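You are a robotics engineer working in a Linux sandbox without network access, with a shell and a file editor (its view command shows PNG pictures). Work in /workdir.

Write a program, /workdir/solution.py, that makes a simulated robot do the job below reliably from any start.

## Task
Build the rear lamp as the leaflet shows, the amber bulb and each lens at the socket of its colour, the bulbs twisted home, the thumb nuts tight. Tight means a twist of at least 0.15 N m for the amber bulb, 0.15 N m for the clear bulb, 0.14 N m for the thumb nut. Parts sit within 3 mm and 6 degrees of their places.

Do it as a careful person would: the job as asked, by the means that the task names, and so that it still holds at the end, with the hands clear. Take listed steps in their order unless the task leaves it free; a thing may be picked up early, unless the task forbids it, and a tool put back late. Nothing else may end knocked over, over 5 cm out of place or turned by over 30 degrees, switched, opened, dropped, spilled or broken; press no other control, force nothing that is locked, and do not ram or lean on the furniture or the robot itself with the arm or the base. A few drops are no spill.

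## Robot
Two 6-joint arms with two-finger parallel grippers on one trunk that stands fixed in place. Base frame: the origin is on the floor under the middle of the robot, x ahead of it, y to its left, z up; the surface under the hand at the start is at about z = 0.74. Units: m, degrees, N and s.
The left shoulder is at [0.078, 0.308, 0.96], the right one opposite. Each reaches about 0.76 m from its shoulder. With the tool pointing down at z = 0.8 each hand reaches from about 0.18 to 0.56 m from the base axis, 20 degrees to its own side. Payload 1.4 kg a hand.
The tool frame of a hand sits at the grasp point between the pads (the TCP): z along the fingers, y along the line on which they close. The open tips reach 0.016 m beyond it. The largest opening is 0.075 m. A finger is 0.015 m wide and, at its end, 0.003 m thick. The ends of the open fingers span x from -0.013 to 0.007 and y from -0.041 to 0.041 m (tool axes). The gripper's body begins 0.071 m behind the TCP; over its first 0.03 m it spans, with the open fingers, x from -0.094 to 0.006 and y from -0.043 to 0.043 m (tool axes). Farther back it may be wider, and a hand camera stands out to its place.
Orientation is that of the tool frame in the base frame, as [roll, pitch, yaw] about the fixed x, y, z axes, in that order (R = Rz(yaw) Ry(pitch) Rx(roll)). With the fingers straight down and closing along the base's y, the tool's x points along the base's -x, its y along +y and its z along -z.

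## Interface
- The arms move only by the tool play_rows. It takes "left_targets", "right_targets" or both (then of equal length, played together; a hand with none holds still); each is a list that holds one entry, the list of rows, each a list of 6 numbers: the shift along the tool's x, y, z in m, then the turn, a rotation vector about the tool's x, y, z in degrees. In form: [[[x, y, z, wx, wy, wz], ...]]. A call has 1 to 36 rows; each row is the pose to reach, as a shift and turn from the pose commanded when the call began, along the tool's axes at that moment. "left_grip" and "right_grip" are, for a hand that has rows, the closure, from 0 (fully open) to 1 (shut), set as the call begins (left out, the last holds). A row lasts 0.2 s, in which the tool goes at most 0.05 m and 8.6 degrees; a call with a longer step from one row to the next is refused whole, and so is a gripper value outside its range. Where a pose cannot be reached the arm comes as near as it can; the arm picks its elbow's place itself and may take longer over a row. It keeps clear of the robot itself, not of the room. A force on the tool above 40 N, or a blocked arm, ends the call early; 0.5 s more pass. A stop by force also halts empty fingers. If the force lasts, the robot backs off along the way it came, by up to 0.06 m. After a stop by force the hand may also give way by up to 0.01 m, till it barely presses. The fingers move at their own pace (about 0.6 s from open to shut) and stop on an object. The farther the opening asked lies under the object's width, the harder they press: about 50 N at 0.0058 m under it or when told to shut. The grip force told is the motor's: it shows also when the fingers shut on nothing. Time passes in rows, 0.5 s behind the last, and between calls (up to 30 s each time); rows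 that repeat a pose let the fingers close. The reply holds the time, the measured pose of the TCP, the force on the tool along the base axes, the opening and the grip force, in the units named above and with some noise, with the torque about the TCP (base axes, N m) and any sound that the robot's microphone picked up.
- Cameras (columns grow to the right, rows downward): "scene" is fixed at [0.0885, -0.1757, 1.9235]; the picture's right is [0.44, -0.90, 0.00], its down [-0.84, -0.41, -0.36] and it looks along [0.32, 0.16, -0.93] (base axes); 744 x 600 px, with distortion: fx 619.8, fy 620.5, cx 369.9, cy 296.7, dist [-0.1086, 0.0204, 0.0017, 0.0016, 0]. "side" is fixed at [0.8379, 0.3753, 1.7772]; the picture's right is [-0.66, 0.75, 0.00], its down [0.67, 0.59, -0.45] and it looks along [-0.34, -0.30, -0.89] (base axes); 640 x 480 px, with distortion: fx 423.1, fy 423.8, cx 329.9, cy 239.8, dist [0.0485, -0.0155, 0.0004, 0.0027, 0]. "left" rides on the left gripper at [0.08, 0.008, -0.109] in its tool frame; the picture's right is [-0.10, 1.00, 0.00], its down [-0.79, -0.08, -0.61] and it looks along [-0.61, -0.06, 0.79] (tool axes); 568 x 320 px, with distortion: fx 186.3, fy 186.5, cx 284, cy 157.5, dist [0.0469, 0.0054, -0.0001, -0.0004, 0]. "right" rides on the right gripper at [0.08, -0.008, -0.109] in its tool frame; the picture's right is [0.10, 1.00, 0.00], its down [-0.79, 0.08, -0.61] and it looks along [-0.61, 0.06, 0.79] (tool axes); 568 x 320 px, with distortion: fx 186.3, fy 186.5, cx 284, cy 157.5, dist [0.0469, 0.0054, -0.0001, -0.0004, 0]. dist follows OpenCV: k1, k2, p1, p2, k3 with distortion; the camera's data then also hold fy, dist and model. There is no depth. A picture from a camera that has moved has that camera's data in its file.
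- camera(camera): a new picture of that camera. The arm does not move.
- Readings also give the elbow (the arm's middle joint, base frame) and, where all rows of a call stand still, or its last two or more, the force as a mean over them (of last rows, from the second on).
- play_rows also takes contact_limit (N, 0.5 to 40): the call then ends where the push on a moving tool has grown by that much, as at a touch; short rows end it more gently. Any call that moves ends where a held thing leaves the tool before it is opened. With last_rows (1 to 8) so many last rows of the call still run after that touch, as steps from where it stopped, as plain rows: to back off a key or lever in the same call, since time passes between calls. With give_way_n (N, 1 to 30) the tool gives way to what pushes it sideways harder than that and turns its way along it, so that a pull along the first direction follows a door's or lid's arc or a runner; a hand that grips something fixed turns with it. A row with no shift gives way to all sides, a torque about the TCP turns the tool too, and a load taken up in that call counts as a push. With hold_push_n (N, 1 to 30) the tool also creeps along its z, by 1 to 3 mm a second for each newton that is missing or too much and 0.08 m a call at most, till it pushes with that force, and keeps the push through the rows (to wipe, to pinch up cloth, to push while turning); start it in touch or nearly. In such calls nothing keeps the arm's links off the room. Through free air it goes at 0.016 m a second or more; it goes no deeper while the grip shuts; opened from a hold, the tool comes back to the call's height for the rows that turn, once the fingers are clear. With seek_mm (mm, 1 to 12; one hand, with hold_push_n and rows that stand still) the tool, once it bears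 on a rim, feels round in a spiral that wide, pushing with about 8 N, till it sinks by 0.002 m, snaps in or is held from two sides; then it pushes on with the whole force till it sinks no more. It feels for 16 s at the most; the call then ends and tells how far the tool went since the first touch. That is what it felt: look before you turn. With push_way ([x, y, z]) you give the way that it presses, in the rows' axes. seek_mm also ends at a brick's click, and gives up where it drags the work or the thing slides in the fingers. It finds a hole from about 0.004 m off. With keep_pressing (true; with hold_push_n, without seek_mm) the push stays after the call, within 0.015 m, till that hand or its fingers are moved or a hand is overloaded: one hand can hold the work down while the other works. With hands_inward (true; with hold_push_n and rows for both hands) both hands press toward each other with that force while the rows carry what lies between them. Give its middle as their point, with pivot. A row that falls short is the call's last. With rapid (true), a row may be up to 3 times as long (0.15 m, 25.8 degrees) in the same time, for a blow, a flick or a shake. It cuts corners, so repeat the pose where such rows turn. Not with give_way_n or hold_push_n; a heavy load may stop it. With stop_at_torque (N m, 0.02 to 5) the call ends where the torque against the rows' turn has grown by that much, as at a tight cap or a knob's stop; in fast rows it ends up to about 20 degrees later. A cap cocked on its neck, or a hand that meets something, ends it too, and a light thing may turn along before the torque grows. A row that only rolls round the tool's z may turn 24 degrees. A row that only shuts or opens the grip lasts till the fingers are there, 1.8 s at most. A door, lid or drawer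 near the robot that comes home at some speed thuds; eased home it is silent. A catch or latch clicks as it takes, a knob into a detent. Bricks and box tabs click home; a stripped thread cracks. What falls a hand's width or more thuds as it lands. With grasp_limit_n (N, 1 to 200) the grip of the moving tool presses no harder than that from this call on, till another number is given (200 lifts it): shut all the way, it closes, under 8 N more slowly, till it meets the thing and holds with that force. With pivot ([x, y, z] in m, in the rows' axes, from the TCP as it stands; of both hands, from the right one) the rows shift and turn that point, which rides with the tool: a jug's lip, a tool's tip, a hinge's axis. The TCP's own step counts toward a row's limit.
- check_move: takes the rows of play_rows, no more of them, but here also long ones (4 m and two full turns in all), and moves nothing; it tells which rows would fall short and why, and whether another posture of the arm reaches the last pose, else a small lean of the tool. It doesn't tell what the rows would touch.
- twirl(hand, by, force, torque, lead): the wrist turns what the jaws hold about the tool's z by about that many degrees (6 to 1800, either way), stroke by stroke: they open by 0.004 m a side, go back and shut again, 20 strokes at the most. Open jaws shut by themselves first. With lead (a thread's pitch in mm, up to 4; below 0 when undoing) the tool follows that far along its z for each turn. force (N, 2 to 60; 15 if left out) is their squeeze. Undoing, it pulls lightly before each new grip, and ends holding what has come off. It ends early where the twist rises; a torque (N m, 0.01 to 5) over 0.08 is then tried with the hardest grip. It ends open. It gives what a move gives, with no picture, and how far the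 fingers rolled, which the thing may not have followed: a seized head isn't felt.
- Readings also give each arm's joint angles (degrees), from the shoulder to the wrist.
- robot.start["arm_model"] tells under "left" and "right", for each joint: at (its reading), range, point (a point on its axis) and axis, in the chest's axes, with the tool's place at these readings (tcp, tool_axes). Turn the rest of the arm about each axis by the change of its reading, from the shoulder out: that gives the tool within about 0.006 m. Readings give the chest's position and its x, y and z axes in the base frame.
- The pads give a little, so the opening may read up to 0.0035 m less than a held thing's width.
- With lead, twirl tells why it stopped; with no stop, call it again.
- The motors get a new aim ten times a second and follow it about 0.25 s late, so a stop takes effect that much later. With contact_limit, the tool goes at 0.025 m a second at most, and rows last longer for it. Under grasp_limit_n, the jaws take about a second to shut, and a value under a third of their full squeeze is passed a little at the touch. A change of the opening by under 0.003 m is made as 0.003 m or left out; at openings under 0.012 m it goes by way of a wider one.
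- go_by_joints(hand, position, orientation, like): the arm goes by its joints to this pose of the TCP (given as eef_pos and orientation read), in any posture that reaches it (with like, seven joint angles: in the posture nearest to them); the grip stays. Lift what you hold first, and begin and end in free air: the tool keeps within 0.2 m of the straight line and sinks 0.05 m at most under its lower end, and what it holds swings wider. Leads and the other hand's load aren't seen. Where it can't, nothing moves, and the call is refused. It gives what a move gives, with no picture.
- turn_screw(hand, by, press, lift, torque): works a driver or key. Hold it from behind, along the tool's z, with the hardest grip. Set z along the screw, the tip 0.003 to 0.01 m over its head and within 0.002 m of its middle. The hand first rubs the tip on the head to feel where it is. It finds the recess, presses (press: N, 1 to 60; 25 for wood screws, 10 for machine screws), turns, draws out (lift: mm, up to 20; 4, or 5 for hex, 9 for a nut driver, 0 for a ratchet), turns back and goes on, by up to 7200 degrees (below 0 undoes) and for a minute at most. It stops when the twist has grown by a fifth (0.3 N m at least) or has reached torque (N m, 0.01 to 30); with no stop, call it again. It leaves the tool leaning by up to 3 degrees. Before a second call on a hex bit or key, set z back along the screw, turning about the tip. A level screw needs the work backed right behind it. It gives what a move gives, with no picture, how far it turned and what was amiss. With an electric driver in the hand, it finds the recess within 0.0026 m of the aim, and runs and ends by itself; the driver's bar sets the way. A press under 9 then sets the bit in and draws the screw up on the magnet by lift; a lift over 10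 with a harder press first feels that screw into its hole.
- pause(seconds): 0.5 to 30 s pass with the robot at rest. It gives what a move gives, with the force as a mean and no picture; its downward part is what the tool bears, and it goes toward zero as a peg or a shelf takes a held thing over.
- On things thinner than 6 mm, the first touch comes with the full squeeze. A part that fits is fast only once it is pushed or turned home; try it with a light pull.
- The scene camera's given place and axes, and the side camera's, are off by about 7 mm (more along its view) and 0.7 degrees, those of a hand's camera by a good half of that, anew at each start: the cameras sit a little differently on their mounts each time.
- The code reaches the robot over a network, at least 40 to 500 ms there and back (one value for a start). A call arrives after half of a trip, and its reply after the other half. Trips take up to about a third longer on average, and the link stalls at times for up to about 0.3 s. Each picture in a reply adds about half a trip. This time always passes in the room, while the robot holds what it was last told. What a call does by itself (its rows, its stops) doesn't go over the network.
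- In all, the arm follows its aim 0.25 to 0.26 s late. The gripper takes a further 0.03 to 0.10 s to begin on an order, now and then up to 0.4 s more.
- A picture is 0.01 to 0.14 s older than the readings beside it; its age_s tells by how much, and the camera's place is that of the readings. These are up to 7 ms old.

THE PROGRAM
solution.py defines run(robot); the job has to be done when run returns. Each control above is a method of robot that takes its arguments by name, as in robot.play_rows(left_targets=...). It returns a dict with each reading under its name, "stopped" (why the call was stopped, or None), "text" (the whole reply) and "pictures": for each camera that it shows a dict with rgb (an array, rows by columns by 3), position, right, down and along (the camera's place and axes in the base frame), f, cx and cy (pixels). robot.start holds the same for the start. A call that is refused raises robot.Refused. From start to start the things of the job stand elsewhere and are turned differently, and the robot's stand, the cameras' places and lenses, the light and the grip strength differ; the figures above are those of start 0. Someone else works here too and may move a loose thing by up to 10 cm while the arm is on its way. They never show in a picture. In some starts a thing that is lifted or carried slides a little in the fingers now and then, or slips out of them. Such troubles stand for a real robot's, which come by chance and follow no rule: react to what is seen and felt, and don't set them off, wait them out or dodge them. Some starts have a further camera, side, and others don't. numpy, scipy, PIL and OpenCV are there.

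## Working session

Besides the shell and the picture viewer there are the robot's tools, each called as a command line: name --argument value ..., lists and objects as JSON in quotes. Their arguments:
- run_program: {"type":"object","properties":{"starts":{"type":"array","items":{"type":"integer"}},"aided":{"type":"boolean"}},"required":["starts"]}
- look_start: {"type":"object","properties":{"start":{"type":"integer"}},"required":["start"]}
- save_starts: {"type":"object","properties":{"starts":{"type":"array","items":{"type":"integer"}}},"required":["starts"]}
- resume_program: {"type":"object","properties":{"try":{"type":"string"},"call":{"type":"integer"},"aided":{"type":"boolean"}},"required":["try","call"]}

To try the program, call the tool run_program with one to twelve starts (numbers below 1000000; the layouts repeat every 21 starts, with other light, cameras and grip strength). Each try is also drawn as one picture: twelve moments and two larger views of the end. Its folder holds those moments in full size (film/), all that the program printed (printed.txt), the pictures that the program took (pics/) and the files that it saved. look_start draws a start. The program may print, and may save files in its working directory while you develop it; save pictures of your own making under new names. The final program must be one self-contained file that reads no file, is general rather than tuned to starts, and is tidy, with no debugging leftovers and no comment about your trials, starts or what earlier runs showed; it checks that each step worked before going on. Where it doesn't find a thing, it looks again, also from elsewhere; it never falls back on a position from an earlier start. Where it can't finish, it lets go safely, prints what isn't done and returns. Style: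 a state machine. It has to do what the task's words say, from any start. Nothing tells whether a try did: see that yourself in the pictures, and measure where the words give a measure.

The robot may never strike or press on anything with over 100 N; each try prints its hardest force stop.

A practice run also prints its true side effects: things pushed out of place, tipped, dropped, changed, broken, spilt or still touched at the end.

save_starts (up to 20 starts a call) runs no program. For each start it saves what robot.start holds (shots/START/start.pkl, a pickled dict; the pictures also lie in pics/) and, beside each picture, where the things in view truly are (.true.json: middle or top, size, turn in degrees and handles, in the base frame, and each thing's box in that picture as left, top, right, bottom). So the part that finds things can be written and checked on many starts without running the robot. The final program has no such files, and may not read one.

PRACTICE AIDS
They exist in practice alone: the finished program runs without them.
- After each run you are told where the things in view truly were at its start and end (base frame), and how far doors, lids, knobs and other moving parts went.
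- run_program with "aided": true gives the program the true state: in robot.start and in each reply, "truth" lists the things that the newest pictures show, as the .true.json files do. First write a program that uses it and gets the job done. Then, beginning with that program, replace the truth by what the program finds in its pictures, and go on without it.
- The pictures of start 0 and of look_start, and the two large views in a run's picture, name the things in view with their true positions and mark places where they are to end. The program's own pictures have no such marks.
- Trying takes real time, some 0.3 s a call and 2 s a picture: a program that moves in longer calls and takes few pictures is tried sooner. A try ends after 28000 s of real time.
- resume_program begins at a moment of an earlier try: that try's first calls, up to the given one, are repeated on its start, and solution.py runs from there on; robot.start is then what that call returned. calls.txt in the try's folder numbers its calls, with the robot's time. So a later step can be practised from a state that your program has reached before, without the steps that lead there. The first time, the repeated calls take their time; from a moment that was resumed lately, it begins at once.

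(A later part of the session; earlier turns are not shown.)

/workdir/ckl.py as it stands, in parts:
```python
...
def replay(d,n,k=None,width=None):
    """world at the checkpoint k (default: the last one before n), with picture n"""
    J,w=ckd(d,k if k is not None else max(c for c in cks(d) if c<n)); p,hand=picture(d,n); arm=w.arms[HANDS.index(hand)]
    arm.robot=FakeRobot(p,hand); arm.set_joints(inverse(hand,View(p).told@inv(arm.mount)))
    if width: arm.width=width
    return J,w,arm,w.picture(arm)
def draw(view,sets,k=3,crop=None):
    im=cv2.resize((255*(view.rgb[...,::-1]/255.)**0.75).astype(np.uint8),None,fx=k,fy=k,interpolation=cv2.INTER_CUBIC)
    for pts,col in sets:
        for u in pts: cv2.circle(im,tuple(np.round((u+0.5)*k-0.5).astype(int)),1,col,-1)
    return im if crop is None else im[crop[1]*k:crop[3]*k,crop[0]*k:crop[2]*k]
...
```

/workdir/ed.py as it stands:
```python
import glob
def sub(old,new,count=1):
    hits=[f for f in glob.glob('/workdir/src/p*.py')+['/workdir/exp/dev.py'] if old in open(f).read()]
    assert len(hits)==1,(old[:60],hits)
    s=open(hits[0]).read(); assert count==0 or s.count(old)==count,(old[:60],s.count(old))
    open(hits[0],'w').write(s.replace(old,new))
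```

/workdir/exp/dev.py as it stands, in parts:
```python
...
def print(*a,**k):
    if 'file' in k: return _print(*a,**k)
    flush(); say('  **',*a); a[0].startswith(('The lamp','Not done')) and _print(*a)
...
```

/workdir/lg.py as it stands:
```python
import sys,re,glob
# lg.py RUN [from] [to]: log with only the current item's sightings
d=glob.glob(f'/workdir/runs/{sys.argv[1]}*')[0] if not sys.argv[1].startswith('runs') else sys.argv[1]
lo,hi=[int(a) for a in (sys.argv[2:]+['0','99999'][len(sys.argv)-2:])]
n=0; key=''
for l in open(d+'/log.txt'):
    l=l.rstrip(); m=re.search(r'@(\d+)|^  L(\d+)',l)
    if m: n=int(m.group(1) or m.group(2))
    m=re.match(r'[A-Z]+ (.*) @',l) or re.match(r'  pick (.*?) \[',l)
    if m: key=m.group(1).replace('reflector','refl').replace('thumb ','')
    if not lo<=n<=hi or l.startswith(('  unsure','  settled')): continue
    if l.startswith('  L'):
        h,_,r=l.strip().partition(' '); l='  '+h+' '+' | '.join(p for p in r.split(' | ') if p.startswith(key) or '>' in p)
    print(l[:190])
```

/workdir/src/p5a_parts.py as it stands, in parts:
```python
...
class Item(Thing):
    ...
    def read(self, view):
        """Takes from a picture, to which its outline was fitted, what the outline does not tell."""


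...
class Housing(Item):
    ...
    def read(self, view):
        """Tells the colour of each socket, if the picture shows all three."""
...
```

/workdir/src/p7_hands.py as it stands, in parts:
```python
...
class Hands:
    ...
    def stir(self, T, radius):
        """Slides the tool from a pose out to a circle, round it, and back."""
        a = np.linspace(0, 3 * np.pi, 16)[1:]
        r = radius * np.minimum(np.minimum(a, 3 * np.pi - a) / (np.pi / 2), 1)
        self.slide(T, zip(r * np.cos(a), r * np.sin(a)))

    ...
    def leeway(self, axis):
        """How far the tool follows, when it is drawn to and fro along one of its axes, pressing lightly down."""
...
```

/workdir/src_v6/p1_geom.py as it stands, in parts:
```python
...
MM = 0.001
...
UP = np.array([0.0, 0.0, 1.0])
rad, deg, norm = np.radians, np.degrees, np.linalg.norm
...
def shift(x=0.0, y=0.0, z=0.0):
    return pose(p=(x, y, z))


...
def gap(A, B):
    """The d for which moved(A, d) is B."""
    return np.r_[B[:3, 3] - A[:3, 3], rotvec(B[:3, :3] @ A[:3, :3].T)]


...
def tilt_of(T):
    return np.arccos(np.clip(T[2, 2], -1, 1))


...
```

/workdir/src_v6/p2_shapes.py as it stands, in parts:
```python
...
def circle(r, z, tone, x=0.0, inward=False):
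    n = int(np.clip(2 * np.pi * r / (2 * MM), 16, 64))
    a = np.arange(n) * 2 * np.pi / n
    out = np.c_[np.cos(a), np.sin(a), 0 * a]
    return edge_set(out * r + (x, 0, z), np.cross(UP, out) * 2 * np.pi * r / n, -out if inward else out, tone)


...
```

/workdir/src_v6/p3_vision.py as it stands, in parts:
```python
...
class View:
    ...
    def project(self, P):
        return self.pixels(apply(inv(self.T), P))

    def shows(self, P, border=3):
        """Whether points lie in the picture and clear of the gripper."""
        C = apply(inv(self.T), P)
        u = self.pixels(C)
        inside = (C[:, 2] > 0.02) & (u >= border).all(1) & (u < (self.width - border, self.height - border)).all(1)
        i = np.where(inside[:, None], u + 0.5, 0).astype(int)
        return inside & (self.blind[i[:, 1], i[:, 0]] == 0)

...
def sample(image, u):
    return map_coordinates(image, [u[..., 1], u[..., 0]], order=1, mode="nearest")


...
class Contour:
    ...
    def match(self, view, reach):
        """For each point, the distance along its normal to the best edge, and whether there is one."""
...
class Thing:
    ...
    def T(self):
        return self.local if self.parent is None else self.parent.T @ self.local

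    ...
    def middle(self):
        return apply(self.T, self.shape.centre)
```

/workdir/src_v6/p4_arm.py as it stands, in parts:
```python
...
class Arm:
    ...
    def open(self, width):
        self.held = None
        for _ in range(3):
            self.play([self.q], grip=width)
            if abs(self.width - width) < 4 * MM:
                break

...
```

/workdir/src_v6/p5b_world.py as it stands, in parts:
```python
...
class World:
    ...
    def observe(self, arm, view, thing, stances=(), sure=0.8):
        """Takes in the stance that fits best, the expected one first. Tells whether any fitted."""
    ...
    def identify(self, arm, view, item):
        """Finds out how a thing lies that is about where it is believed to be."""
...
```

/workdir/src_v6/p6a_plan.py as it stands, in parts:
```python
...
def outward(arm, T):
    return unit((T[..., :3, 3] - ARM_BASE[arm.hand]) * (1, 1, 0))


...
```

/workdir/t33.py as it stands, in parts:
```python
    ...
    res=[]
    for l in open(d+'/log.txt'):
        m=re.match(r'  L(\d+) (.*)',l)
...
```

```bash
cd /workdir && python3 - <<'EOF'
from ed import sub
sub('''        for radius in (5 * MM, 7 * MM, 9 * MM):
            self.stir(shift(z=gap(probe, arm.T)[2] - 2 * MM) @ probe, radius)
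            if not -3 * MM < gap(probe, arm.T)[2] < 9 * MM:
                break
            if all(self.leeway(axis) < 3 * MM for axis in (1, 0)):
                return True
        return False
''','''        centre = shift(*outward(arm, probe) * -1.5 * MM + UP * (gap(probe, arm.T)[2] - 2 * MM)) @ probe
        for radius in (5 * MM, 8 * MM):
            self.stir(centre, radius)
            if all(self.leeway(axis) < 3.7 * MM for axis in (1, 0)):
                return -2 * MM < gap(probe, arm.T)[2] < 9 * MM
        return False
''')
sub('''48 * MM, 56 * MM, 49 * MM, 44 * MM''','''48 * MM, 58 * MM, 49 * MM, 44 * MM''')
EOF
cat ckl.py; cat exp/dev.py; python3 lg.py runs/070_start36 660 720 | cut -c1-170 | head -70
```

```text
import pickle,sys,types,glob
src=''.join(open(f).read() for f in sorted(glob.glob('/workdir/src/p*.py')))
sol=types.ModuleType('sol'); sys.modules['sol']=sol; exec(compile(src,'src','exec'),sol.__dict__); globals().update({k:v for k,v in sol.__dict__.items() if k[0]!='_'})
np.set_printoptions(precision=1,suppress=True,linewidth=200)
def ck(run,n):
    J,s,_=pickle.load(open(glob.glob(f'/workdir/runs/{run:03d}_*')[0]+f'/ck_{n}.pkl','rb')); return J,J.world

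import json,re,os
def rdir(run,start): return glob.glob(f'/workdir/runs/{run:03d}_start{start}')[0]
def cks(d): return sorted(int(re.search(r'ck_(\d+)',f).group(1)) for f in glob.glob(d+'/ck_*.pkl'))
def ckd(d,n):
    J,s,_=pickle.load(open(f'{d}/ck_{n}.pkl','rb')); upgrade(J); return J,J.world
class FakeRobot:
    def __init__(s,pic,hand): s.pic,s.hand=pic,hand
    def camera(s,camera): return {'pictures':{camera:s.pic}}
def picture(d,n):
    cams=[int(l.split()[0]) for l in open(d+'/calls.txt') if l.strip().endswith('camera')]
    fs=sorted((f for f in glob.glob(d+'/pics/*.png') if not os.path.basename(f).startswith('000')),key=lambda f:int(os.path.basename(f).split('_')[0]))
    f=fs[cams.index(n)-len(cams)]; p=json.load(open(f[:-4]+'.json')); p['rgb']=cv2.imread(f)[...,::-1]
    return p,os.path.basename(f)[:-4].split('_')[1]
def replay(d,n,k=None,width=None):
    """world at the checkpoint k (default: the last one before n), with picture n"""
    J,w=ckd(d,k if k is not None else max(c for c in cks(d) if c<n)); p,hand=picture(d,n); arm=w.arms[HANDS.index(hand)]
    arm.robot=FakeRobot(p,hand); arm.set_joints(inverse(hand,View(p).told@inv(arm.mount)))
    if width: arm.width=width
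    return J,w,arm,w.picture(arm)
def draw(view,sets,k=3,crop=None):
    im=cv2.resize((255*(view.rgb[...,::-1]/255.)**0.75).astype(np.uint8),None,fx=k,fy=k,interpolation=cv2.INTER_CUBIC)
    for pts,col in sets:
        for u in pts: cv2.circle(im,tuple(np.round((u+0.5)*k-0.5).astype(int)),1,col,-1)
    return im if crop is None else im[crop[1]*k:crop[3]*k,crop[0]*k:crop[2]*k]
def hits(w,view,thing,T):
    own=w.housing.fitted if thing is w.housing else []
    c=Contour(view,thing.features(),T,[p for t in w.things(thing,*own) for p in t.placed()]); m,f=c.match(view,2.)
    return c,m,f

_d=open('/workdir/exp/dev.py').read(); exec(_d[_d.index('def upgrade'):_d.index('def load(')])
import pickle,sys,types,time,os,traceback
np.set_printoptions(precision=1,suppress=True,linewidth=250)
LOG=open('log.txt','w')
def say(*a): print(*a,file=LOG,flush=True)
sys.modules['sol']=types.ModuleType('sol')
for _k,_v in list(globals().items()):
    if isinstance(_v,type) and _v.__module__ in(__name__,'builtins','__main__') and _k[0]!='_':
        try: _v.__module__='sol'; setattr(sys.modules['sol'],_k,_v)
        except TypeError: pass
class Counting:
    def __init__(s,robot,n=0): s.r,s.n,s.start,s.Refused,s.truth,s.t,s.last=robot,n,robot.start,robot.Refused,[],0,None
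    def __getattr__(s,k):
        if k.startswith('_'): raise AttributeError(k)
        f=getattr(s.r,k)
        def g(**kw):
            s.n+=1; r=f(**kw); s.t=r.get('time_s',s.t); s.last=r
            if k=='camera': s.truth=r.get('truth') or []
            elif JOB[0] and JOB[0].hands.arm:
                h=JOB[0].hands.arm.hand; fr=sys._getframe(1); names=[]
                while fr and len(names)<9: names.append(fr.f_code.co_name); fr=fr.f_back
                PEND.append((s.n,h,[x for x in names if x not in('g','play','follow')][:2]))
            for l in r['text'].split('\n'):
                if 'sound' in l or 'heard' in l or 'out of reach' in l: say('  !!',s.n,l[:160])
            return r
        return g
RB=[None]; JOB=[None]; PEND=[]; TR=open('trace.txt','w')
TN={'housing':'lamp housing','seal':'blue seal','bezel':'chrome bezel','reflector':'reflector bowl'}
def true_of(t):
    c=[u for u in RB[0].truth if u['name']==TN.get(t.name,t.name)]
    return min(c,key=lambda u:norm(u['centre']-t.middle())) if c else None
def terr(t):
    u=true_of(t)
    if not u: return ''
    c=np.array(u['centre'])
    if t.name=='housing': y=rad(u['yaw']); c=c+.007*np.array([np.sin(y),-np.cos(y),0]); c[2]=t.middle()[2]
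    return f"e{np.round((t.middle()-c)*1e3).astype(int).tolist()}".replace(' ','')+(f"t{u['tilt']:.0f}/{deg(tilt_of(t.T)):.0f}" if u['tilt'] or tilt_of(t.T)>.03 else '')
def overlay(view,sets,k=2):
    im=cv2.resize((255*(view.rgb[...,::-1]/255.)**0.75).astype(np.uint8),None,fx=k,fy=k,interpolation=cv2.INTER_CUBIC)
    for pts,col in sets:
        for u in pts: cv2.circle(im,tuple(np.round((u+0.5)*k-0.5).astype(int)),0,col,-1)
    return im
SEEN=[]
def flush():
    if not SEEN: return
    view=SEEN[0][0]; best={}
    for v,t,s,st,at,took in SEEN: best.setdefault(t,[]).append((s,st,at,took))
    o=[]; marks=[]
    for t,l in best.items():
        k=next((e for e in l if e[3]),None); e=k or max(l,key=lambda e:e[0].fit)
        o.append(f"{t.name.replace('reflector','refl').replace('thumb ','')}{'' if k else '?'} {l[0][0].fit:.2f}"+(f">{e[0].fit:.2f}" if e is not l[0] else f"~{max(x[0].fit for x in l[1:]):.2f}" if len(l)>1 else '')+f"/{e[0].length:.0f}{terr(t)}"); marks.append((e[2],(0,255,0) if k else (0,0,255)))
    say(f'  L{view.n}',' | '.join(o)); cv2.imwrite(f'L_{view.n}.jpg',overlay(view,marks),[1,92]); SEEN.clear()
def wrap_(cls,name,after=None,before=None):
    f=getattr(cls,name)
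    def g(self,*a,**k):
        if before: before(self,*a,**k)
        r=f(self,*a,**k)
        if after: after(r,self,*a,**k)
        return r
    setattr(cls,name,g)
def _pic(v,W,eye):
    v.n=RB[0].n
wrap_(World,'picture',_pic,lambda *a:flush())
wrap_(World,'sight',lambda s,W,a,v,t,st=None:SEEN.append([v,t,s,st,Contour(v,t.features(),s.T,[p for u in W.things(t) for p in u.placed()]).at,False]))
def _took(r,W,eye,v,t,s):
    for e in SEEN:
        if e[2] is s: e[5]=True
wrap_(World,'take_in',_took)
wrap_(Arm,'play',None,lambda *a,**k:flush())
def _rd(r,a,reply):
    if PEND and JOB[0]:
        n,h,names=PEND.pop(); PEND.clear(); H=JOB[0].world.housing
        print(n,h[0],*names,'tcp',(a.T[:3,3]-(0,0,BENCH))*1e3,'inH',apply(inv(H.T),(a.held.T if a.held else a.T)[:3,3])*1e3,'lag',deg(a.aim-a.q) if 0 else '','w',round(a.width*1e3,1),a.squeeze,a.force,round(a.moment[2],2),file=TR,flush=True)
wrap_(Arm,'read',_rd)
wrap_(World,'survey',lambda r,W,eye:say('  survey',getattr(eye,'name',None) or eye.hand,np.array(W.edges)*1e3,' | '.join(f"{t.name} {'LOST' if t.status==0 else terr(t)}" for t in W.items if t.status<2)))
def _chk(s,W,a,v,t,st=None):
    if sys._getframe(2).f_code.co_name=='check': say(f"  {'astray' if st else 'seated'} {s.fit:.2f} d{t.distance_to(s.T)*1e3:.1f} {(inv(t.T)@s.T)[:3,3]*1e3} t{deg(tilt_of(inv(t.T)@s.T)):.0f}")
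_s=World.sight
def _sight(W,a,v,t,st=None):
    s=_s(W,a,v,t,st)
    if sys._getframe(1).f_code.co_name=='check': say(f"  {'astray' if st else 'seated'} {s.fit:.2f} d{t.distance_to(s.T)*1e3:.1f} {(inv(t.T)@s.T)[:3,3]*1e3} t{deg(tilt_of(inv(t.T)@s.T)):.0f}")
    return s
World.sight=_sight
wrap_(Hands,'press',lambda r,H,p,pt,off:say('  pressed',off*1e3,r,'h %.1f'%((apply(H._low,TIP)[:,2].min()-apply(p.T,pt)[2])*1e3)))
wrap_(Hands,'rise',None,lambda H,*a:setattr(H,'_low',H.arm.T))
wrap_(Arm,'shut',lambda r,a,f:say(f'  shut {a.width*1e3:.1f} {a.squeeze} z{a.T[2,3]*1e3-740:.0f}'))
def _pick(H,p,w):
    T=p.T@w.spin@w.grip.tool; say(f'  pick {p.name} {p.middle()*1e3} {w.arm.hand} cost {w.cost:.1f} lean {deg(np.arccos(-T[2,2])):.0f} pitch {deg(np.arccos(-w.grip.tool[2,2])):.0f} -> {w.goal[:3,3]*1e3}')
wrap_(Hands,'pick_up',None,_pick)
def _uw(r,W,p,o):
    a=p.parent; s=unit((p.T[:3,3]-a.camera(a.errors)[:3,3])); carry=lever(p.T[:3,3]-o.T[:3,3]); cov=W.belief.expected(p.blocks()+[(w,-carry@b) for w,b in o.blocks()])
    say('  unsure',np.sqrt(np.diag(r.T@cov[:2,:2]@r))*1e3,'z %.1f'%(np.sqrt(cov[2,2])*1e3),'major',round(deg(heading(r[:,0]))),'sight',round(deg(heading(s))),round(s[2],2),'tool y',round(deg(heading(a.T[:3,1]))))
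wrap_(World,'unsure_ways',_uw)
wrap_(Hands,'pull',None,lambda H,s,p:say('  pull',s,p*1e3))
wrap_(Hands,'stir',None,lambda H,T,r:say('  stir',gap(T,H.arm.T)[:3]*1e3,H.arm.force))
def _rel(H,T,cov,parent=None):
    p=H.arm.held; say('  release',p.name,'off',(inv(T)@p.T)[:3,3]*1e3,'tilt',round(deg(tilt_of(inv(T)@p.T)),1),'F',H.arm.force)
wrap_(Hands,'let_go',None,_rel)
wrap_(Arm,'settle',lambda r,a,T,*t:say('  settled',gap(T,a.T)[:3]*1e3,RB[0].n-a._n),lambda a,T,*t:setattr(a,'_n',RB[0].n))
TQ=[]
def _fol(r,a,path,free=True):
    if sys._getframe(2).f_code.co_name=='swing':
        if not free or len(path)<3: TQ.append(round(a.moment[2]*100))
def _opn(a,w):
    if TQ: say('  torque',*TQ,'w',round(a.width*1e3,1),'turned',round(JOB[0].item.turned)); TQ.clear()
wrap_(Arm,'follow',_fol); wrap_(Arm,'open',None,_opn)
wrap_(Hands,'turn_home',None,lambda H,p,a,pit,f,l:say('  turn',p.name,a.hand,pit,round(deg(f)),round(deg(l))))
_print=print
def print(*a,**k):
    if 'file' in k: return _print(*a,**k)
    flush(); say('  **',*a); a[0].startswith(('The lamp','Not done')) and _print(*a)
def save(J,state):
    r=RB[0]; eyes=J.world.arms+J.world.cameras
    for e in eyes: e.robot=None
    pickle.dump((J,state.name,r.n),open(f'ck_{r.n}.pkl','wb'))
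    for e in eyes: e.robot=r
def upgrade(J):
    w=J.world; b=Belief(); w.__dict__.setdefault('mishaps',[]); J.__dict__.setdefault('fits_left',0); J.__dict__.setdefault('count',0)
    for t in w.items:
        if not isinstance(t,Block):
            f=type(t)(b,t.colour) if hasattr(t,'colour') else type(t)(b); t.shape,t.extras=f.shape,f.extras
            if 'details' in f.__dict__: t.details=f.details
    for t in w.blocks+list(w.rests.values()):
        for sh,_ in t.pieces(): sh.clear=False; sh.seen_from=0; sh.covered=False
def load(robot,path):
    J,state,n=pickle.load(open(path,'rb')); RB[0]=Counting(robot,n)
    for e in J.world.arms+J.world.cameras: e.robot=RB[0]
    for a in J.world.arms: a.aim_known=a.aim_known
    upgrade(J); JOB[0]=J; return J,State[state]
def drive(J,state,until=lambda J,s:False):
    t0=time.time()
    try:
        while state is not State.END and not until(J,state):
            if state is not State.CHOOSE: save(J,state); say(f'{state.name} {J.item.name if J.item else ""} @{RB[0].n} t{RB[0].t:.0f}')
            state=J.step(state); flush()
    except Exception:
        say(traceback.format_exc()); _print(traceback.format_exc()[-600:])
    say('END',state.name,'calls',RB[0].n,'t',RB[0].t,'real',round(time.time()-t0),'cpu',round(time.process_time()),'setbacks',J.setbacks); _print('setbacks',J.setbacks)
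def run(robot):
    RB[0]=Counting(robot); JOB[0]=J=Job(RB[0]); drive(J,State.START,UNTIL)
UNTIL=lambda J,s:RB[0].n>2600 or J.setbacks>14
  L662 nut? 0.30>0.30/12e[-7,6,0]
TURN thumb nut @664 t1238
  turn thumb nut left 0 96 -124
  L667 
  L669 
  shut 0.0 42.4 z69
  ** turn: the grip on the seated thumb nut is 0 mm wide
RECOVER thumb nut @672 t1248
  torque 0 w 0.0 turned 0
SURVEY thumb nut @674 t1251
INSPECT housing @674 t1251
  L677 housing 0.79~0.57/152e[-3,6,0]
INSPECT thumb nut @677 t1258
  L679 nut 0.59~0.80/37e[-9,17,7]t180/5
FETCH thumb nut @679 t1261
  pick thumb nut [410.  209.5 796.3] left cost 0.6 lean 3 pitch 5 -> [407.4 218.  791.4]
  L682 nut 0.54>0.80/43e[-5,8,0]t180/179
FETCH thumb nut @683 t1269
  pick thumb nut [413.8 199.7 789.2] left cost 5.5 lean 44 pitch 135 -> [ 415.1 -187.1  749.7]
  L685 nut 0.75>1.00/29e[-6,8,0]t180/0
FETCH thumb nut @686 t1299
  pick thumb nut [413.1 200.3 789.1] left cost 1.6 lean 5 pitch 5 -> [408.3 217.6 791.2]
  L688 nut 0.57~0.66/39e[-5,9,0]t180/180
FETCH thumb nut @689 t1308
  pick thumb nut [414.2 200.8 789.1] left cost 5.5 lean 45 pitch 135 -> [ 415.1 -187.1  749.7]
  L691 nut 0.68~1.00/37e[-5,9,0]t180/0
FETCH thumb nut @692 t1338
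  pick thumb nut [413.8 200.6 789.1] left cost 1.6 lean 5 pitch 5 -> [409.3 218.2 791.1]
  ** fetch: the thumb nut cannot be gripped where it seems to be
RECOVER thumb nut @692 t1338
SURVEY thumb nut @693 t1339
  survey scene [ 332. -508.  694.] leaflet  | housing e[-3,8,0] | reflector block  | bulb block  | thumb nut LOST
  survey side [ 332. -508.  694.] leaflet  | housing e[-3,8,0] | reflector block  | bulb block  | thumb nut LOST
  survey left [ 332. -508.  694.] leaflet  | housing e[-3,8,0] | reflector block e[-8,8,-3] | bulb block e[-6,11,0] | thumb nut LOST
  survey left [ 332. -508.  694.] leaflet  | housing e[-3,8,0] | reflector block e[-8,8,-3] | bulb block e[-6,11,0] | thumb nut LOST
  survey left [ 332. -508.  694.] leaflet  | housing e[-3,8,0] | reflector block e[-8,8,-3] | bulb block e[-6,11,0] | thumb nut e[-105,-100,-42]t180/0
INSPECT housing @707 t1357
  L709 housing 0.85~0.85/287e[-3,6,0]
INSPECT thumb nut @709 t1359
  L711 nut? 0.17>0.31/40e[-105,-100,-42]t180/0
  L713 nut? 0.23>0.33/37e[-105,-100,-42]t180/0
  L715 nut? 0.13>0.21/38e[-105,-100,-42]t180/0
SURVEY thumb nut @715 t1370
  survey scene [ 332. -508.  694.] leaflet  | reflector block  | bulb block  | thumb nut LOST
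  survey side [ 332. -508.  694.] leaflet  | reflector block  | bulb block  | thumb nut LOST
  survey left [ 332. -508.  694.] leaflet  | reflector block e[-8,9,-3] | bulb block e[-6,11,0] | thumb nut LOST
  survey left [ 332. -508.  694.] leaflet  | reflector block e[-8,9,-3] | bulb block e[-6,11,0] | thumb nut LOST
```

```bash
cd /workdir && cat > t40.py <<'EOF'
from ckl import *
import sys
rows=[];ims=[]
for d in sorted(glob.glob('runs/0[5-7]*_start*')):
    if not os.path.exists(d+'/log.txt') or not os.path.exists(d+'/calls.txt'): continue
    for l in open(d+'/log.txt'):
        m=re.match(r'\s+L(\d+) .*?nut (\S+?)/(\d+)e\[[^\]]*\](t(\d+)/(\d+))?',l)
        if m and m.group(5) and int(m.group(5))>170: rows.append((d,int(m.group(1)),180))
print(len(rows),collections.Counter(r[0] for r in rows))
for d in sorted(glob.glob('runs/070_start*')+glob.glob('runs/069_start*')):
    L=open(d+'/log.txt').read().split('\n'); k=0
    for i,l in enumerate(L):
        if l.startswith('  pick thumb nut') and k<1:
            k+=1
            for l2 in L[i+1:i+3]:
                m=re.match(r'\s+L(\d+) ',l2)
                if m: rows.append((d,int(m.group(1)),0))
for d,n,t in rows:
    try:
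        J,w,arm,view=replay(d,n,None,0.036)
    except Exception as e: print(d,n,'x',repr(e)[:60]); continue
    nut=J.item if isinstance(J.item,Nut) else w.nuts[0]
    nut=min([u for u in w.nuts if u.status in(1,2)] or [nut],key=lambda u:norm(u.middle()-arm.T[:3,3]))
    nut.fallen=t>0; nut.read=lambda v:None
    w.observe(arm,view,w.housing) if t else None
    ok=w.identify(arm,view,nut)
    rings=[nut.middle()+circle(r*MM,7*MM,0)[:,:3] for r in (1.2,5.6)]
    if not ok or not view.shows(rings[1]).all(): print(d,n,t,'no'); continue
    hole,face=(np.array([np.median(sample(view.lab[...,c],view.project(ring))) for c in range(3)]) for ring in rings)
    print(d[5:],n,t,'tilt',round(deg(tilt_of(nut.T))),'diff',hole-face,'n %.1f'%norm(hole-face),'L %.0f'%face[0],'dist %.0f'%(norm(nut.middle()-view.T[:3,3])*1e3))
    u=view.project(nut.middle()[None])[0].astype(int)
    im=draw(view,[(view.project(r),(0,255,0)) for r in rings][:0],3,(max(u[0]-22,0),max(u[1]-22,0),max(u[0]-22,0)+44,max(u[1]-22,0)+44))
    if im.shape[:2]==(132,132): cv2.putText(im,f'{d[6:8]}_{d[14:]} {n}',(2,12),0,0.4,(0,255,0)); ims.append(im)
while len(ims)%9: ims.append(np.zeros_like(ims[0]))
cv2.imwrite('v/m.jpg',np.vstack([np.hstack(ims[i:i+9]) for i in range(0,len(ims),9)]))
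EOF
python3 t40.py 2>&1 | tail -70
```

```text
20 Counter({'runs/067_start14': 10, 'runs/070_start36': 5, 'runs/068_start14': 4, 'runs/066_start14': 1})
runs/066_start14 900 180 no
067_start14 859 180 tilt 0 diff [-4.1  0.2 -0.2] n 4.1 L 6 dist 180
067_start14 863 180 tilt 0 diff [ 0.1  0.2 -0.3] n 0.4 L 9 dist 178
067_start14 883 180 tilt 0 diff [ 1.  -0.1  0.1] n 1.0 L 12 dist 182
067_start14 887 180 tilt 0 diff [ 0.1  0.1 -0.2] n 0.2 L 10 dist 174
067_start14 889 180 tilt 0 diff [-0.8 -0.7  0.9] n 1.4 L 7 dist 153
runs/067_start14 908 180 no
067_start14 917 180 tilt 0 diff [0.1 0.8 0.7] n 1.1 L 14 dist 181
067_start14 942 180 tilt 0 diff [-0.3  0.5 -0.4] n 0.7 L 12 dist 181
067_start14 946 180 tilt 0 diff [-0.2  0.6  0.7] n 0.9 L 9 dist 175
067_start14 948 180 tilt 0 diff [ 0.1 -0.6  0.8] n 1.0 L 5 dist 153
068_start14 966 180 tilt 0 diff [-5.3  0.8  1. ] n 5.4 L 7 dist 169
068_start14 969 180 tilt 180 diff [-5.5 -0.9  1.8] n 5.9 L 11 dist 148
068_start14 971 180 tilt 180 diff [-5.2 -0.8 -0.1] n 5.3 L 13 dist 138
runs/068_start14 976 180 no
070_start36 679 180 tilt 5 diff [ 1.9  0.2 -0. ] n 1.9 L 9 dist 203
070_start36 682 180 tilt 179 diff [-8.   3.6  6.6] n 10.9 L 16 dist 208
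070_start36 685 180 tilt 0 diff [34.5  0.6 32.2] n 47.2 L 35 dist 205
070_start36 688 180 tilt 0 diff [-8.8  1.   2.3] n 9.2 L 13 dist 193
070_start36 691 180 tilt 0 diff [32.4  0.3 31.2] n 45.0 L 37 dist 208
069_start12 611 0 tilt 0 diff [-0.9  0.2 -0.2] n 0.9 L 12 dist 189
069_start12 613 0 tilt 0 diff [ 0.  -0.3  0.4] n 0.4 L 5 dist 163
069_start17 521 0 tilt 0 diff [ 0.   0.1 -0.5] n 0.5 L 12 dist 186
069_start17 523 0 tilt 0 diff [0.2 0.1 0.3] n 0.3 L 8 dist 161
069_start18 534 0 tilt 0 diff [ 0.   0.2 -0.9] n 0.9 L 13 dist 195
069_start18 536 0 tilt 0 diff [ 0.6 -0.5  0.1] n 0.8 L 8 dist 169
069_start19 106 0 tilt 0 diff [-0.4  0.2 -0. ] n 0.5 L 13 dist 188
069_start19 108 0 tilt 0 diff [ 1.   0.8 -0.6] n 1.4 L 9 dist 165
070_start22 96 0 tilt 0 diff [-0.3  0.2 -0.3] n 0.5 L 17 dist 196
070_start22 98 0 tilt 0 diff [ 0.2 -0.2 -0.2] n 0.4 L 13 dist 171
070_start26 567 0 tilt 0 diff [-0.1  0.6 -0.6] n 0.9 L 10 dist 193
070_start26 569 0 tilt 0 diff [-0.7 -0.2  0.2] n 0.8 L 7 dist 169
070_start29 544 0 tilt 0 diff [-0.1  0.1  0.2] n 0.2 L 8 dist 192
070_start29 546 0 tilt 0 diff [-0.2 -0.1 -0.2] n 0.3 L 5 dist 167
070_start36 483 0 tilt 0 diff [0.3 0.1 0.2] n 0.4 L 12 dist 187
070_start36 485 0 tilt 0 diff [-0.6 -0.  -0.4] n 0.7 L 7 dist 164
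070_start63 580 0 tilt 0 diff [-0.2 -0.2 -0.4] n 0.4 L 7 dist 187
070_start63 582 0 tilt 0 diff [-0.1 -0.1 -0. ] n 0.2 L 4 dist 162
```

View /workdir/v/m.jpg

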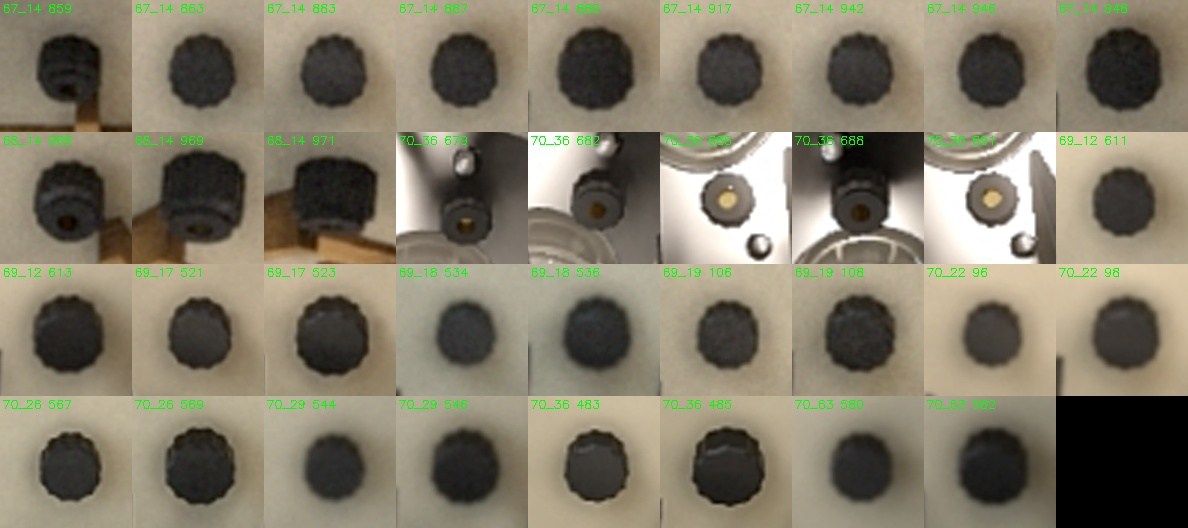

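```bash
cd /workdir && sed -n 1,60p src/p3_vision.py; cat t38.py; sed -n 1,140p src/p6a_plan.py
```

```text
# ---------------------------------------------------------------- seeing

class View:
    """A picture with its camera. T is the best estimate of the camera's pose."""

    def __init__(self, picture):
        self.rgb = np.ascontiguousarray(picture["rgb"])
        self.height, self.width = self.rgb.shape[:2]
        self.focal = np.array([picture["f"], picture.get("fy", picture["f"])])
        self.centre = np.array([picture["cx"], picture["cy"]])
        self.dist = np.array(picture.get("dist", np.zeros(5)), float)
        u, _, v = np.linalg.svd(np.c_[picture["right"], picture["down"], picture["along"]])
        self.told = pose(u @ v, picture["position"])
        self.T = self.told
        self.blind = np.zeros((self.height, self.width), np.uint8)
        self.lab = cv2.cvtColor(self.rgb.astype(np.float32) / 255, cv2.COLOR_RGB2Lab)
        light, a, b = cv2.split(self.lab)
        value = self.rgb.max(2).astype(np.float32)
        # Scaled so that a plain edge steps by one or more.
        self.channels = np.stack([-light / 10, value / 25, -b / 9, (a + 0.6 * b) / 12, light / 8, a / 4, b / 4,
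                                  -b / (light + 16) / 0.05])
        self.slopes = {}

    def pixels(self, P):
        depth = np.maximum(P[..., 2], 1e-3)
        x, y = np.clip(P[..., 0] / depth, -2, 2), np.clip(P[..., 1] / depth, -2, 2)
        k1, k2, p1, p2, k3 = self.dist
        r2 = x * x + y * y
        f = 1 + r2 * (k1 + r2 * (k2 + r2 * k3))
        return np.stack([x * f + 2 * p1 * x * y + p2 * (r2 + 2 * x * x),
                         y * f + p1 * (r2 + 2 * y * y) + 2 * p2 * x * y], -1) * self.focal + self.centre

    def project(self, P):
        return self.pixels(apply(inv(self.T), P))

    def shows(self, P, border=3):
        """Whether points lie in the picture and clear of the gripper."""
        C = apply(inv(self.T), P)
        u = self.pixels(C)
        inside = (C[:, 2] > 0.02) & (u >= border).all(1) & (u < (self.width - border, self.height - border)).all(1)
        i = np.where(inside[:, None], u + 0.5, 0).astype(int)
        return inside & (self.blind[i[:, 1], i[:, 0]] == 0)

    def blank(self, P, margin):
        hull = cv2.convexHull(np.round(self.project(P)).astype(np.int32))
        cv2.fillConvexPoly(self.blind, hull, 1)
        cv2.polylines(self.blind, [hull], True, 1, 2 * margin + 1)

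    def against_bench(self):
        """How much lighter, redder and bluer each pixel is than the bench would be there."""
        r, g, b = cv2.split(np.log(cv2.GaussianBlur(self.rgb.astype(np.float32), (0, 0), 0.6) + 8))
        colour = np.dstack([(r + g + b) / 3, r - g, b - g])
        P = np.mgrid[0.36:0.75:0.01, -0.55:0.55:0.01, BENCH:1].reshape(3, -1).T
        column, row = np.round(np.vstack([self.project(P[self.shows(P)]), self.centre])).astype(int).T
        x, y = np.meshgrid(np.linspace(-1, 1, self.width), np.linspace(-1, 1, self.height))
        terms, samples = np.dstack([x ** 0, x, y, x * x, x * y, y * y]), colour[row, column]
        smooth = np.outer(np.eye(6)[0], np.median(samples, 0))
        for tolerance in (1.5, 1, 0.7):
            A, miss = terms[row, column], samples - terms[row, column] @ smooth
from ckl import *
J,w=ckd('runs/070_start20',119)
p=[r for r in w.reflectors if r.status<3][0]; print(p.middle()*1e3,[ (t.name,np.round(t.middle()[:2]*1e3)) for t in w.things(p) if norm(t.middle()-p.middle())<.3])
for lenient in (False,True):
  pl=Planner(w,p,lenient=lenient); H=Holds(pl,p,p.T)
  for a in range(2):
    o=[]
    for g in range(len(p.grips)):
        s=H.cost[a,g]
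        if s<np.inf: H.work_out((a,g)); o.append((-45+5*g,round(float(s),1),round(float(H.cost[a,g]),1)))
    print(lenient,a,o)
T0=p.T.copy()
for dx in (0,10,20,30,40):
    T=shift(-dx*MM)@T0; pl=Planner(w,p); H=Holds(pl,p,T); r=pl.join(p,H,H,99); print(dx,r and (round(r.cost,1),r.arm.hand,round(deg(np.arccos(-r.grip.tool[2,2])))))
for a in w.arms: print(a.hand,np.round(deg(a.errors[ZERO]),1),a.errors[FOOT][:3]*1e3)
print(deg(JOINT_LOW),deg(JOINT_HIGH))
# ---------------------------------------------------------------- planning the hands' work

RAISE = rad([0, -10, 0, 10, 0, 0])
FOLDED = rad([0, 5, 95, 80, 0, 0])
UNSTRETCHED = rad([0, 0, 12, 0, 0, 0])
HOPELESS = 18
# The corner of the robot's own deck, and balls about the hand (place in the tool frame, radius) that must clear it.
DECK = np.array([0.154, 0.45, 0.852])
HAND_BALLS = np.array([(-44, 0, -166, 65), (-44, 0, -120, 70), (-44, 50, -85, 60), (-44, -50, -85, 60),
                       (85, 0, -118, 48), (0, 40, 0, 46), (0, -40, 0, 46)]) * MM

# How a part gets from one pose to another: the spin leaves it alike, and the grip is laid on that.
Transfer = collections.namedtuple("Transfer", "cost arm grip spin opening goal")


def posture_cost(arm, T, spare=rad(4)):
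    """Grows as the posture for a tool pose, true or as read, nears the end of a joint or the deck; infinite beyond."""
    q, true = arm.reading_for(T), inverse(arm.hand, T)
    room = np.minimum(np.minimum(q, true) - JOINT_LOW - UNSTRETCHED, JOINT_HIGH - np.maximum(q, true))
    cost = (np.maximum(1 - room / rad(20), 0) ** 2).sum(-1) * 2.5 + 0.05 * q[..., 5] ** 2
    balls = np.swapaxes(T[..., :3, :3] @ HAND_BALLS[:, :3].T + T[..., :3, 3:], -1, -2)
    balls[..., 1] = np.abs(balls[..., 1])
    deck = (norm(np.maximum(balls - DECK, 0), axis=-1) - HAND_BALLS[:, 3]).min(-1)
    return np.where((room.min(-1) > spare) & (deck > -0.01), cost + 4 * ramp(deck, 0.025, -0.01), np.inf)


def sight_slope(arm, T):
    """The upward part of the way from a hand's camera to its fingertips; a flat view tells little of distances."""
    return T[..., 2, :3] @ -unit(arm.mount[:3, 3])


def outward(arm, T):
    return unit((T[..., :3, 3] - ARM_BASE[arm.hand]) * (1, 1, 0))


def clumsiness(arm, T):
    """A cost on tool poses that are bad for fine work: with a flat view, or with no reach to spare."""
    farther = T.copy()
    farther[..., :3, 3] += 0.015 * outward(arm, T)
    return 7 * ramp(sight_slope(arm, T), -0.42, -0.12) + 5 * np.isinf(posture_cost(arm, farther, 0))


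class Floor:
    """A map of how far each point of the bench lies from the given sets of points."""
    STEP, CORNER, SIZE = 4 * MM, np.array([0.0, -0.9]), (275, 450)

    def __init__(self, clouds):
        empty = np.ones(self.SIZE, np.uint8)
        for P in clouds:
            cv2.fillConvexPoly(empty, cv2.convexHull(self.cells(P)[:, ::-1].astype(np.int32)), 0)
        self.distance = cv2.distanceTransform(empty, cv2.DIST_L2, 5) * self.STEP

    def cells(self, P):
        return np.clip(np.round((P[..., :2] - self.CORNER) / self.STEP).astype(int), 0, np.array(self.SIZE) - 1)

    def room(self, P):
        i = self.cells(P)
        return self.distance[i[..., 0], i[..., 1]]


class Holds:
    """The least cost of each arm and grip on a part at one pose. Crowding is added only where it comes to matter."""

    def __init__(self, planner, part, T, at_seat=False):
        self.planner, self.T, self.spin = planner, T, {}
        self.opening = part.release if at_seat or planner.lenient else part.opening
        self.poses = T @ part.spins @ np.array([grip.tool for grip in part.grips])[:, None]
        self.strain = np.array([planner.strain(arm, self.poses) + planner.shyness(arm, self.poses)
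                                + (clumsiness(arm, self.poses) if at_seat else 0) for arm in planner.world.arms])
        self.cost = self.strain.min(-1)

    def work_out(self, hold):
        if hold not in self.spin:
            self.cost[hold], self.spin[hold] = self.planner.roomiest(self.poses[hold[1]], self.strain[hold], self.opening)


class Planner:
    """Finds grips and ways that the arms can reach, and that keep clear of all things but the ignored ones.
    Plans keep a margin, which a lenient planner uses up when a part sits in the fingers otherwise than planned."""

    def __init__(self, world, *ignore, lenient=False):
        self.world, self.things, self.lenient = world, world.things(*ignore), lenient
        self.slack, self.spare = (3 * MM, 0.0) if lenient else (0.0, rad(4))
        self.solids = [(shape, inv(A), apply(A, shape.centre), apply(A, shape.cloud)[:, 2].max())
                       for thing in self.things for shape, A in thing.placed()]

    def clearance(self, P, enough=0.02):
        least = min(enough, P[:, 2].min() - BENCH)
        middle = P.mean(0)
        extent = norm(P - middle, axis=1).max()
        for shape, to_shape, centre, top in self.solids:
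            if norm(centre - middle) < extent + shape.radius + least:
                near = P[P[:, 2] < top + least]
                if len(near):
                    least = min(least, shape.distance(apply(to_shape, near)).min())
        return least

    def crowding(self, T, opening):
        """Grows as the gripper at T nears things; infinite if it would touch."""
        cloud = gripper_cloud(round(opening / MM))
        ends = cloud[:, 2] > -0.02
        tips = self.clearance(apply(T, cloud[ends]))
        rest = self.clearance(apply(T, cloud[~ends])) if tips + self.slack > 0.5 * MM else 0
        return np.exp(-tips / (3 * MM)) * 3 + np.exp(-rest / (6 * MM)) * 6 if rest + self.slack > 5 * MM else np.inf

    def strain(self, arm, poses):
        """The cost of coming straight down to each of the tool's poses; a flat view of the fingertips adds to it."""
        cost = np.maximum(*(posture_cost(arm, shift(z=z) @ poses, self.spare) for z in (0, 0.05)))
        cost = cost + 4 * ramp(sight_slope(arm, poses), -0.15, 0.2)
        return np.where(poses[..., 2, 2] < -0.3, cost, np.inf)

    def shyness(self, arm, poses):
        """A cost on poses like those in which this arm has met with trouble."""
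        return sum(3 * np.exp(-(norm(poses[..., :3, 3] - T[:3, 3], axis=-1) / 0.08) ** 2
                              - (norm(poses[..., :3, :3] - T[:3, :3], axis=(-2, -1)) / 0.5) ** 2)
                   for unlucky, T in self.world.mishaps if unlucky is arm)

    def roomiest(self, poses, strain, opening):
        """The least sum of strain and crowding among the tool's poses, and its index."""
        best = (np.inf, 0)
        for i in np.argsort(strain):
            if strain[i] >= min(best[0], HOPELESS):
                break
            best = min(best, (strain[i] + self.crowding(poses[i], opening), i))
        return best

    def cheapest(self, arm, poses, opening):
        return self.roomiest(poses, self.strain(arm, poses) + self.shyness(arm, poses), opening)

    def join(self, part, start, goal, limit):
        """The cheapest way to carry a part between two sets of holds in one grip, or None."""
        while True:
            costs = start.cost + goal.cost + [grip.cost for grip in part.grips]
            hold = np.unravel_index(costs.argmin(), costs.shape)
            if costs[hold] >= limit:
                return None
            if hold in start.spin and hold in goal.spin:
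                arm, grip, spin = self.world.arms[hold[0]], part.grips[hold[1]], part.spins[start.spin[hold]]
                return Transfer(costs[hold], arm, grip, spin, start.opening, goal.T)
            (goal if hold in start.spin else start).work_out(hold)
```

```bash
cd /workdir && sed -n 140,230p src/p6a_plan.py; cat t39.py; grep -n "^REFLECTOR" -A2 src/p2_shapes.py; python3 lg.py runs/070_start20 60 135 | cut -c1-160 | head -50
```

```text
            (goal if hold in start.spin else start).work_out(hold)

    def transfer(self, part, goal, limit=HOPELESS):
        return self.join(part, Holds(self, part, part.T), Holds(self, part, goal, at_seat=True), limit)

    def free_spots(self, part, keep_out=()):
        """Places where a part may be put down, each with its cost, handy and roomy ones first."""
        front, right, left = self.world.edges
        P = np.stack(np.meshgrid(np.arange(front + 0.05, 0.66, 0.01), np.arange(right + 0.06, left - 0.06, 0.01)), -1)
        P = P.reshape(-1, 2)
        room = Floor([t.cloud() for t in self.things] + list(keep_out)).room(P) - part.shape.radius
        reach = np.min([norm(P - base[:2], axis=1) for base in ARM_BASE.values()], 0)
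        cost = np.where(room > 8 * MM, 5 * np.exp(-room / (15 * MM)), np.inf) + 2 * ramp(P[:, 0] - front, 0.09, 0.04)
        rank, found = cost + 20 * np.maximum(reach - 0.44, 0), []
        while rank.min() < np.inf and len(found) < 30:
            i = rank.argmin()
            found.append((cost[i], P[i]))
            rank[norm(P - P[i], axis=1) < 0.055] = np.inf
        return found

    def relay(self, part, goal=None, keep_out=(), onward=HOPELESS):
        """The cheapest way to put a part down at a free spot from which it can go on to the goal, or else be righted,
        for less than the cost onward; or None."""
        start, end = Holds(self, part, part.T), goal is not None and Holds(self, part, goal, at_seat=True)
        if not self.join(part, start, start, 2 * HOPELESS) or end and not self.join(part, end, end, 2 * onward):
            return None
        best, limit = None, 2 * HOPELESS
        for cost, (x, y) in self.free_spots(part, keep_out):
            for T in part.set_downs(x, y):
                between, left = Holds(self, part, T), limit - cost - 3 * norm(part.middle()[:2] - (x, y))
                first = self.join(part, start, between, min(left, HOPELESS))
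                second = first and self.join(part, between, end or Holds(self, part, part.righted(T)),
                                             min(left - first.cost, onward))
                if second:
                    best, limit = first, limit - left + first.cost + second.cost
        return best

    def viewpoint(self, point, distance, turn=0.0, arms=None):
        """An arm and a tool pose from which its camera has a good view of a point."""
        options = []
        for arm in arms or self.world.arms:
            towards = heading(point - ARM_BASE[arm.hand])
            for lean, more, share in itertools.product((0, 15, 30, 45), (0, 0.04, 0.1, 0.2), (1, 0.5)):
                T = pose(pointing_down(towards + turn * share, rad(lean), towards), point) @ shift(z=-distance - more)
                options.append((posture_cost(arm, T) + (lean / 35) ** 2 + 40 * more + (1 - share)
                                + 3 * norm(point - ARM_BASE[arm.hand]), arm, T))
        for cost, arm, T in sorted(options, key=lambda option: option[0]):
            if cost < np.inf and self.clearance(apply(T, gripper_cloud(75)), 0.03) >= min(0.03, distance / 4):
                return arm, T
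        raise Trouble("there is no good view")

    def stroke(self, part, axis):
        """An arm, a pitch and the yaws between which it can best turn a part about an upright axis."""
        best = (0, None)
        for pitch, arm in itertools.product((0, 8, 15, 25), self.world.arms):
            yaws = heading(axis[:3, 3] - ARM_BASE[arm.hand]) + rad(np.arange(110, -111, -10))
            poses = np.array([axis @ part.turn_grip(pitch, yaw) for yaw in yaws])
            strain = self.strain(arm, poses)
            able = [s < 1.5 and self.crowding(T, part.turn_opening) < 3 for s, T in zip(strain, poses)]
            for works, run in itertools.groupby(range(len(yaws)), able.__getitem__):
                run = list(run)
                merit = (len(run) - 2) / (1 + pitch / 15) / (1 + strain[run].mean()) if works else 0
                if merit > best[0]:
                    best = merit, (arm, pitch, yaws[run[0]], yaws[run[-1]])
        return best[1]

    def route(self, arm, goal):
        """Postures that lead to the readings goal over all things."""
        cloud = gripper_cloud(round(arm.width / MM))
        if arm.held:
            cloud = np.vstack([cloud, apply(inv(arm.T), arm.held.cloud())])

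        def room(q):
            return self.clearance(apply(arm.tool_at(q), cloud), 0.025)

        wanted, tried = min(room(arm.q), room(goal)) - 3 * MM, []
        for k in (0, 0.5, 1, 1.5, 2.2, 3):
            stops = [np.clip(q + k * RAISE, JOINT_LOW, JOINT_HIGH) for q in (arm.q, goal)] * (k > 0)
            stops = [arm.q] + stops + [goal]
            rooms = [room(a + t * (b - a)) - (wanted if norm(b - a) < 0.5 else max(wanted, 0.02 * np.sin(np.pi * t)))
                     for a, b in itertools.pairwise(stops) for t in np.linspace(0, 1, int(norm(b - a) / 0.07) + 2)]
            tried.append((min(rooms), stops[1:]))
            if min(rooms) >= 0:
                break
        return max(tried, key=lambda way: way[0])[1]


from ckl import *
J,w=ckd('runs/070_start20',119)
p=[r for r in w.reflectors if r.status<3][0]
pl=Planner(w,p)
G=pinch_above((0,0,0),55); print('sign',G[:3,2])
for h in (21.5,24):
  for s in (0,4,8,12):
    o=[]
    for pit in range(52,67,2):
        G=pinch_above((-s*MM,0,h*MM),pit); P=p.T@np.array([pose(R) for R in turns(36)])@G
        o.append(tuple(round(float(min(pl.cheapest(a,P,p.opening)[0],99)),1) for a in w.arms))
    print(h,s,o)
# reach of the other parts
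for t,T in ((w.nuts[0],lambda x:w.nuts[0].upright(x,.3)),(w.lenses[0],lambda x:w.lenses[0].upright(x,.3)),(w.bulbs[0],lambda x:w.bulbs[0].on_side(x,.3,4)[0]),(w.bulbs[0],lambda x:w.bulbs[0].on_side(x,.3,4)[1]),(w.bulbs[0],lambda x:w.bulbs[0].on_side(x,.3,4)[2]),(p,lambda x:p.upright(x,.3))):
    q=Planner(w,*w.things()); o=[]
    for x in np.arange(.64,.79,.02):
        H=Holds(q,t,T(x)); r=q.join(t,H,H,60); o.append(r and round(float(r.cost)))
    print(t.name,o)
146:REFLECTOR = Lathe(BOWL, bore=BORE, rings=RIM + [(11.2, 1, DARK, True), (13.4, 2, DARK, False)])
147:REFLECTOR_WALL = Lathe(BOWL, ANY, clear=True)
148-SEAL = Slab(306, 80, 25, 2, BLUE, openings(27.2, BLUE, 7, BLUE))
149-BEZEL = Slab(306, 80, 25, 6, ANY, openings(30.2, ANY, 4), seen_at=4.5)
--
164:REFLECTOR_BLOCK = Slab(236, 50, 6, 8, WARM)
165-PEG = Lathe([(11, 8), (11, 14)])
166-REST_SPINE, REST_BAR = Slab(244, 30, 1, 8), Slab(9, 88, 1, 17)
  L63 refl? 0.60/297e[-3,2,0] | refl 0.63/299e[-3,2,0] | refl 0.65~0.64/137e[-4,3,0]
INSPECT seal @63 t155
  L67 seal 1.00/466e[-4,3,0]
HAUL reflector @67 t172
FETCH reflector @67 t172
  pick reflector [582.9  99.8 755.8] left cost 3.1 lean 30 pitch 30 -> [460.   31.8 751.4]
  L70 refl 0.68/150e[-3,3,0] | refl 0.72~0.72/226e[-3,3,0]
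  L72 refl 0.67/99e[-2,3,0] | refl? 0.61/94e[-3,4,0] | refl 0.69~0.69/200e[-3,3,0]
  shut 52.4 51.4 z37
  L79 refl 0.61/149e[-3,2,1]t2/2
FIT reflector @79 t198
  L81 refl 0.72/123e[-2,3,0] | refl 0.65/149e[-3,4,1]t1/2
  L83 refl 0.67/91e[-2,3,0] | refl 0.67/148e[-3,3,0]t2/1
  release reflector off [-0.3  1.   1.4] tilt 0.1 F [ 0.  -0.1  2.1]
CHECK reflector @89 t217
  seated 0.93 d0.4 [ 0.   0.4 -0.2] t0
  astray 0.92 d1.3 [ 0.4  0.9 -0.7] t0
  L92 refl 0.71/54e[-2,3,0] | refl 0.93~0.92/172e[-3,2,0]
FETCH reflector @92 t221
  pick reflector [592.9  16.9 755.9] left cost 6.0 lean 35 pitch 35 -> [462.9 -41.9 751.6]
  L95 refl 0.65/82e[-3,5,0] | refl 0.62~0.65/200e[-2,3,0]
  L97 refl? 0.58/52e[-3,5,0] | refl 0.64~0.63/199e[-2,4,0]
  shut 51.0 52.3 z39
  L106 refl 0.62/146e[-5,2,0]t1/1
FIT reflector @106 t251
  L108 refl 0.52~0.56/147e[-4,3,1]t1/1
  L110 refl 0.62/148e[-4,4,1]t1/1
  release reflector off [-1.3 -0.4  0.7] tilt 0.4 F [0.8 0.9 3.2]
CHECK reflector @116 t270
  seated 0.76 d0.8 [-0.4  0.7 -0. ] t1
  astray 0.58 d2.2 [ 0.2 -0.2  0.3] t3
  L119 refl 0.76~0.58/153e[-2,2,0]
FETCH reflector @119 t273
  ** fetch: there is no way to bring the reflector to its seat
RECOVER reflector @119 t273
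SURVEY reflector @121 t277
INSPECT housing @121 t277
  L125 housing 0.94/430e[-2,2,0]
INSPECT reflector @125 t293
  L127 refl 0.58~0.57/159e[-3,5,0]
HAUL reflector @127 t296
FETCH reflector @127 t296
  ** fetch: there is no way to bring the reflector to its seat
RECOVER reflector @127 t296
SURVEY reflector @129 t303
INSPECT reflector @129 t303
  L131 refl 0.71~0.72/157e[-3,5,0]
HAUL reflector @131 t307
FETCH reflector @131 t307
  ** fetch: there is no way to bring the reflector to its seat
```

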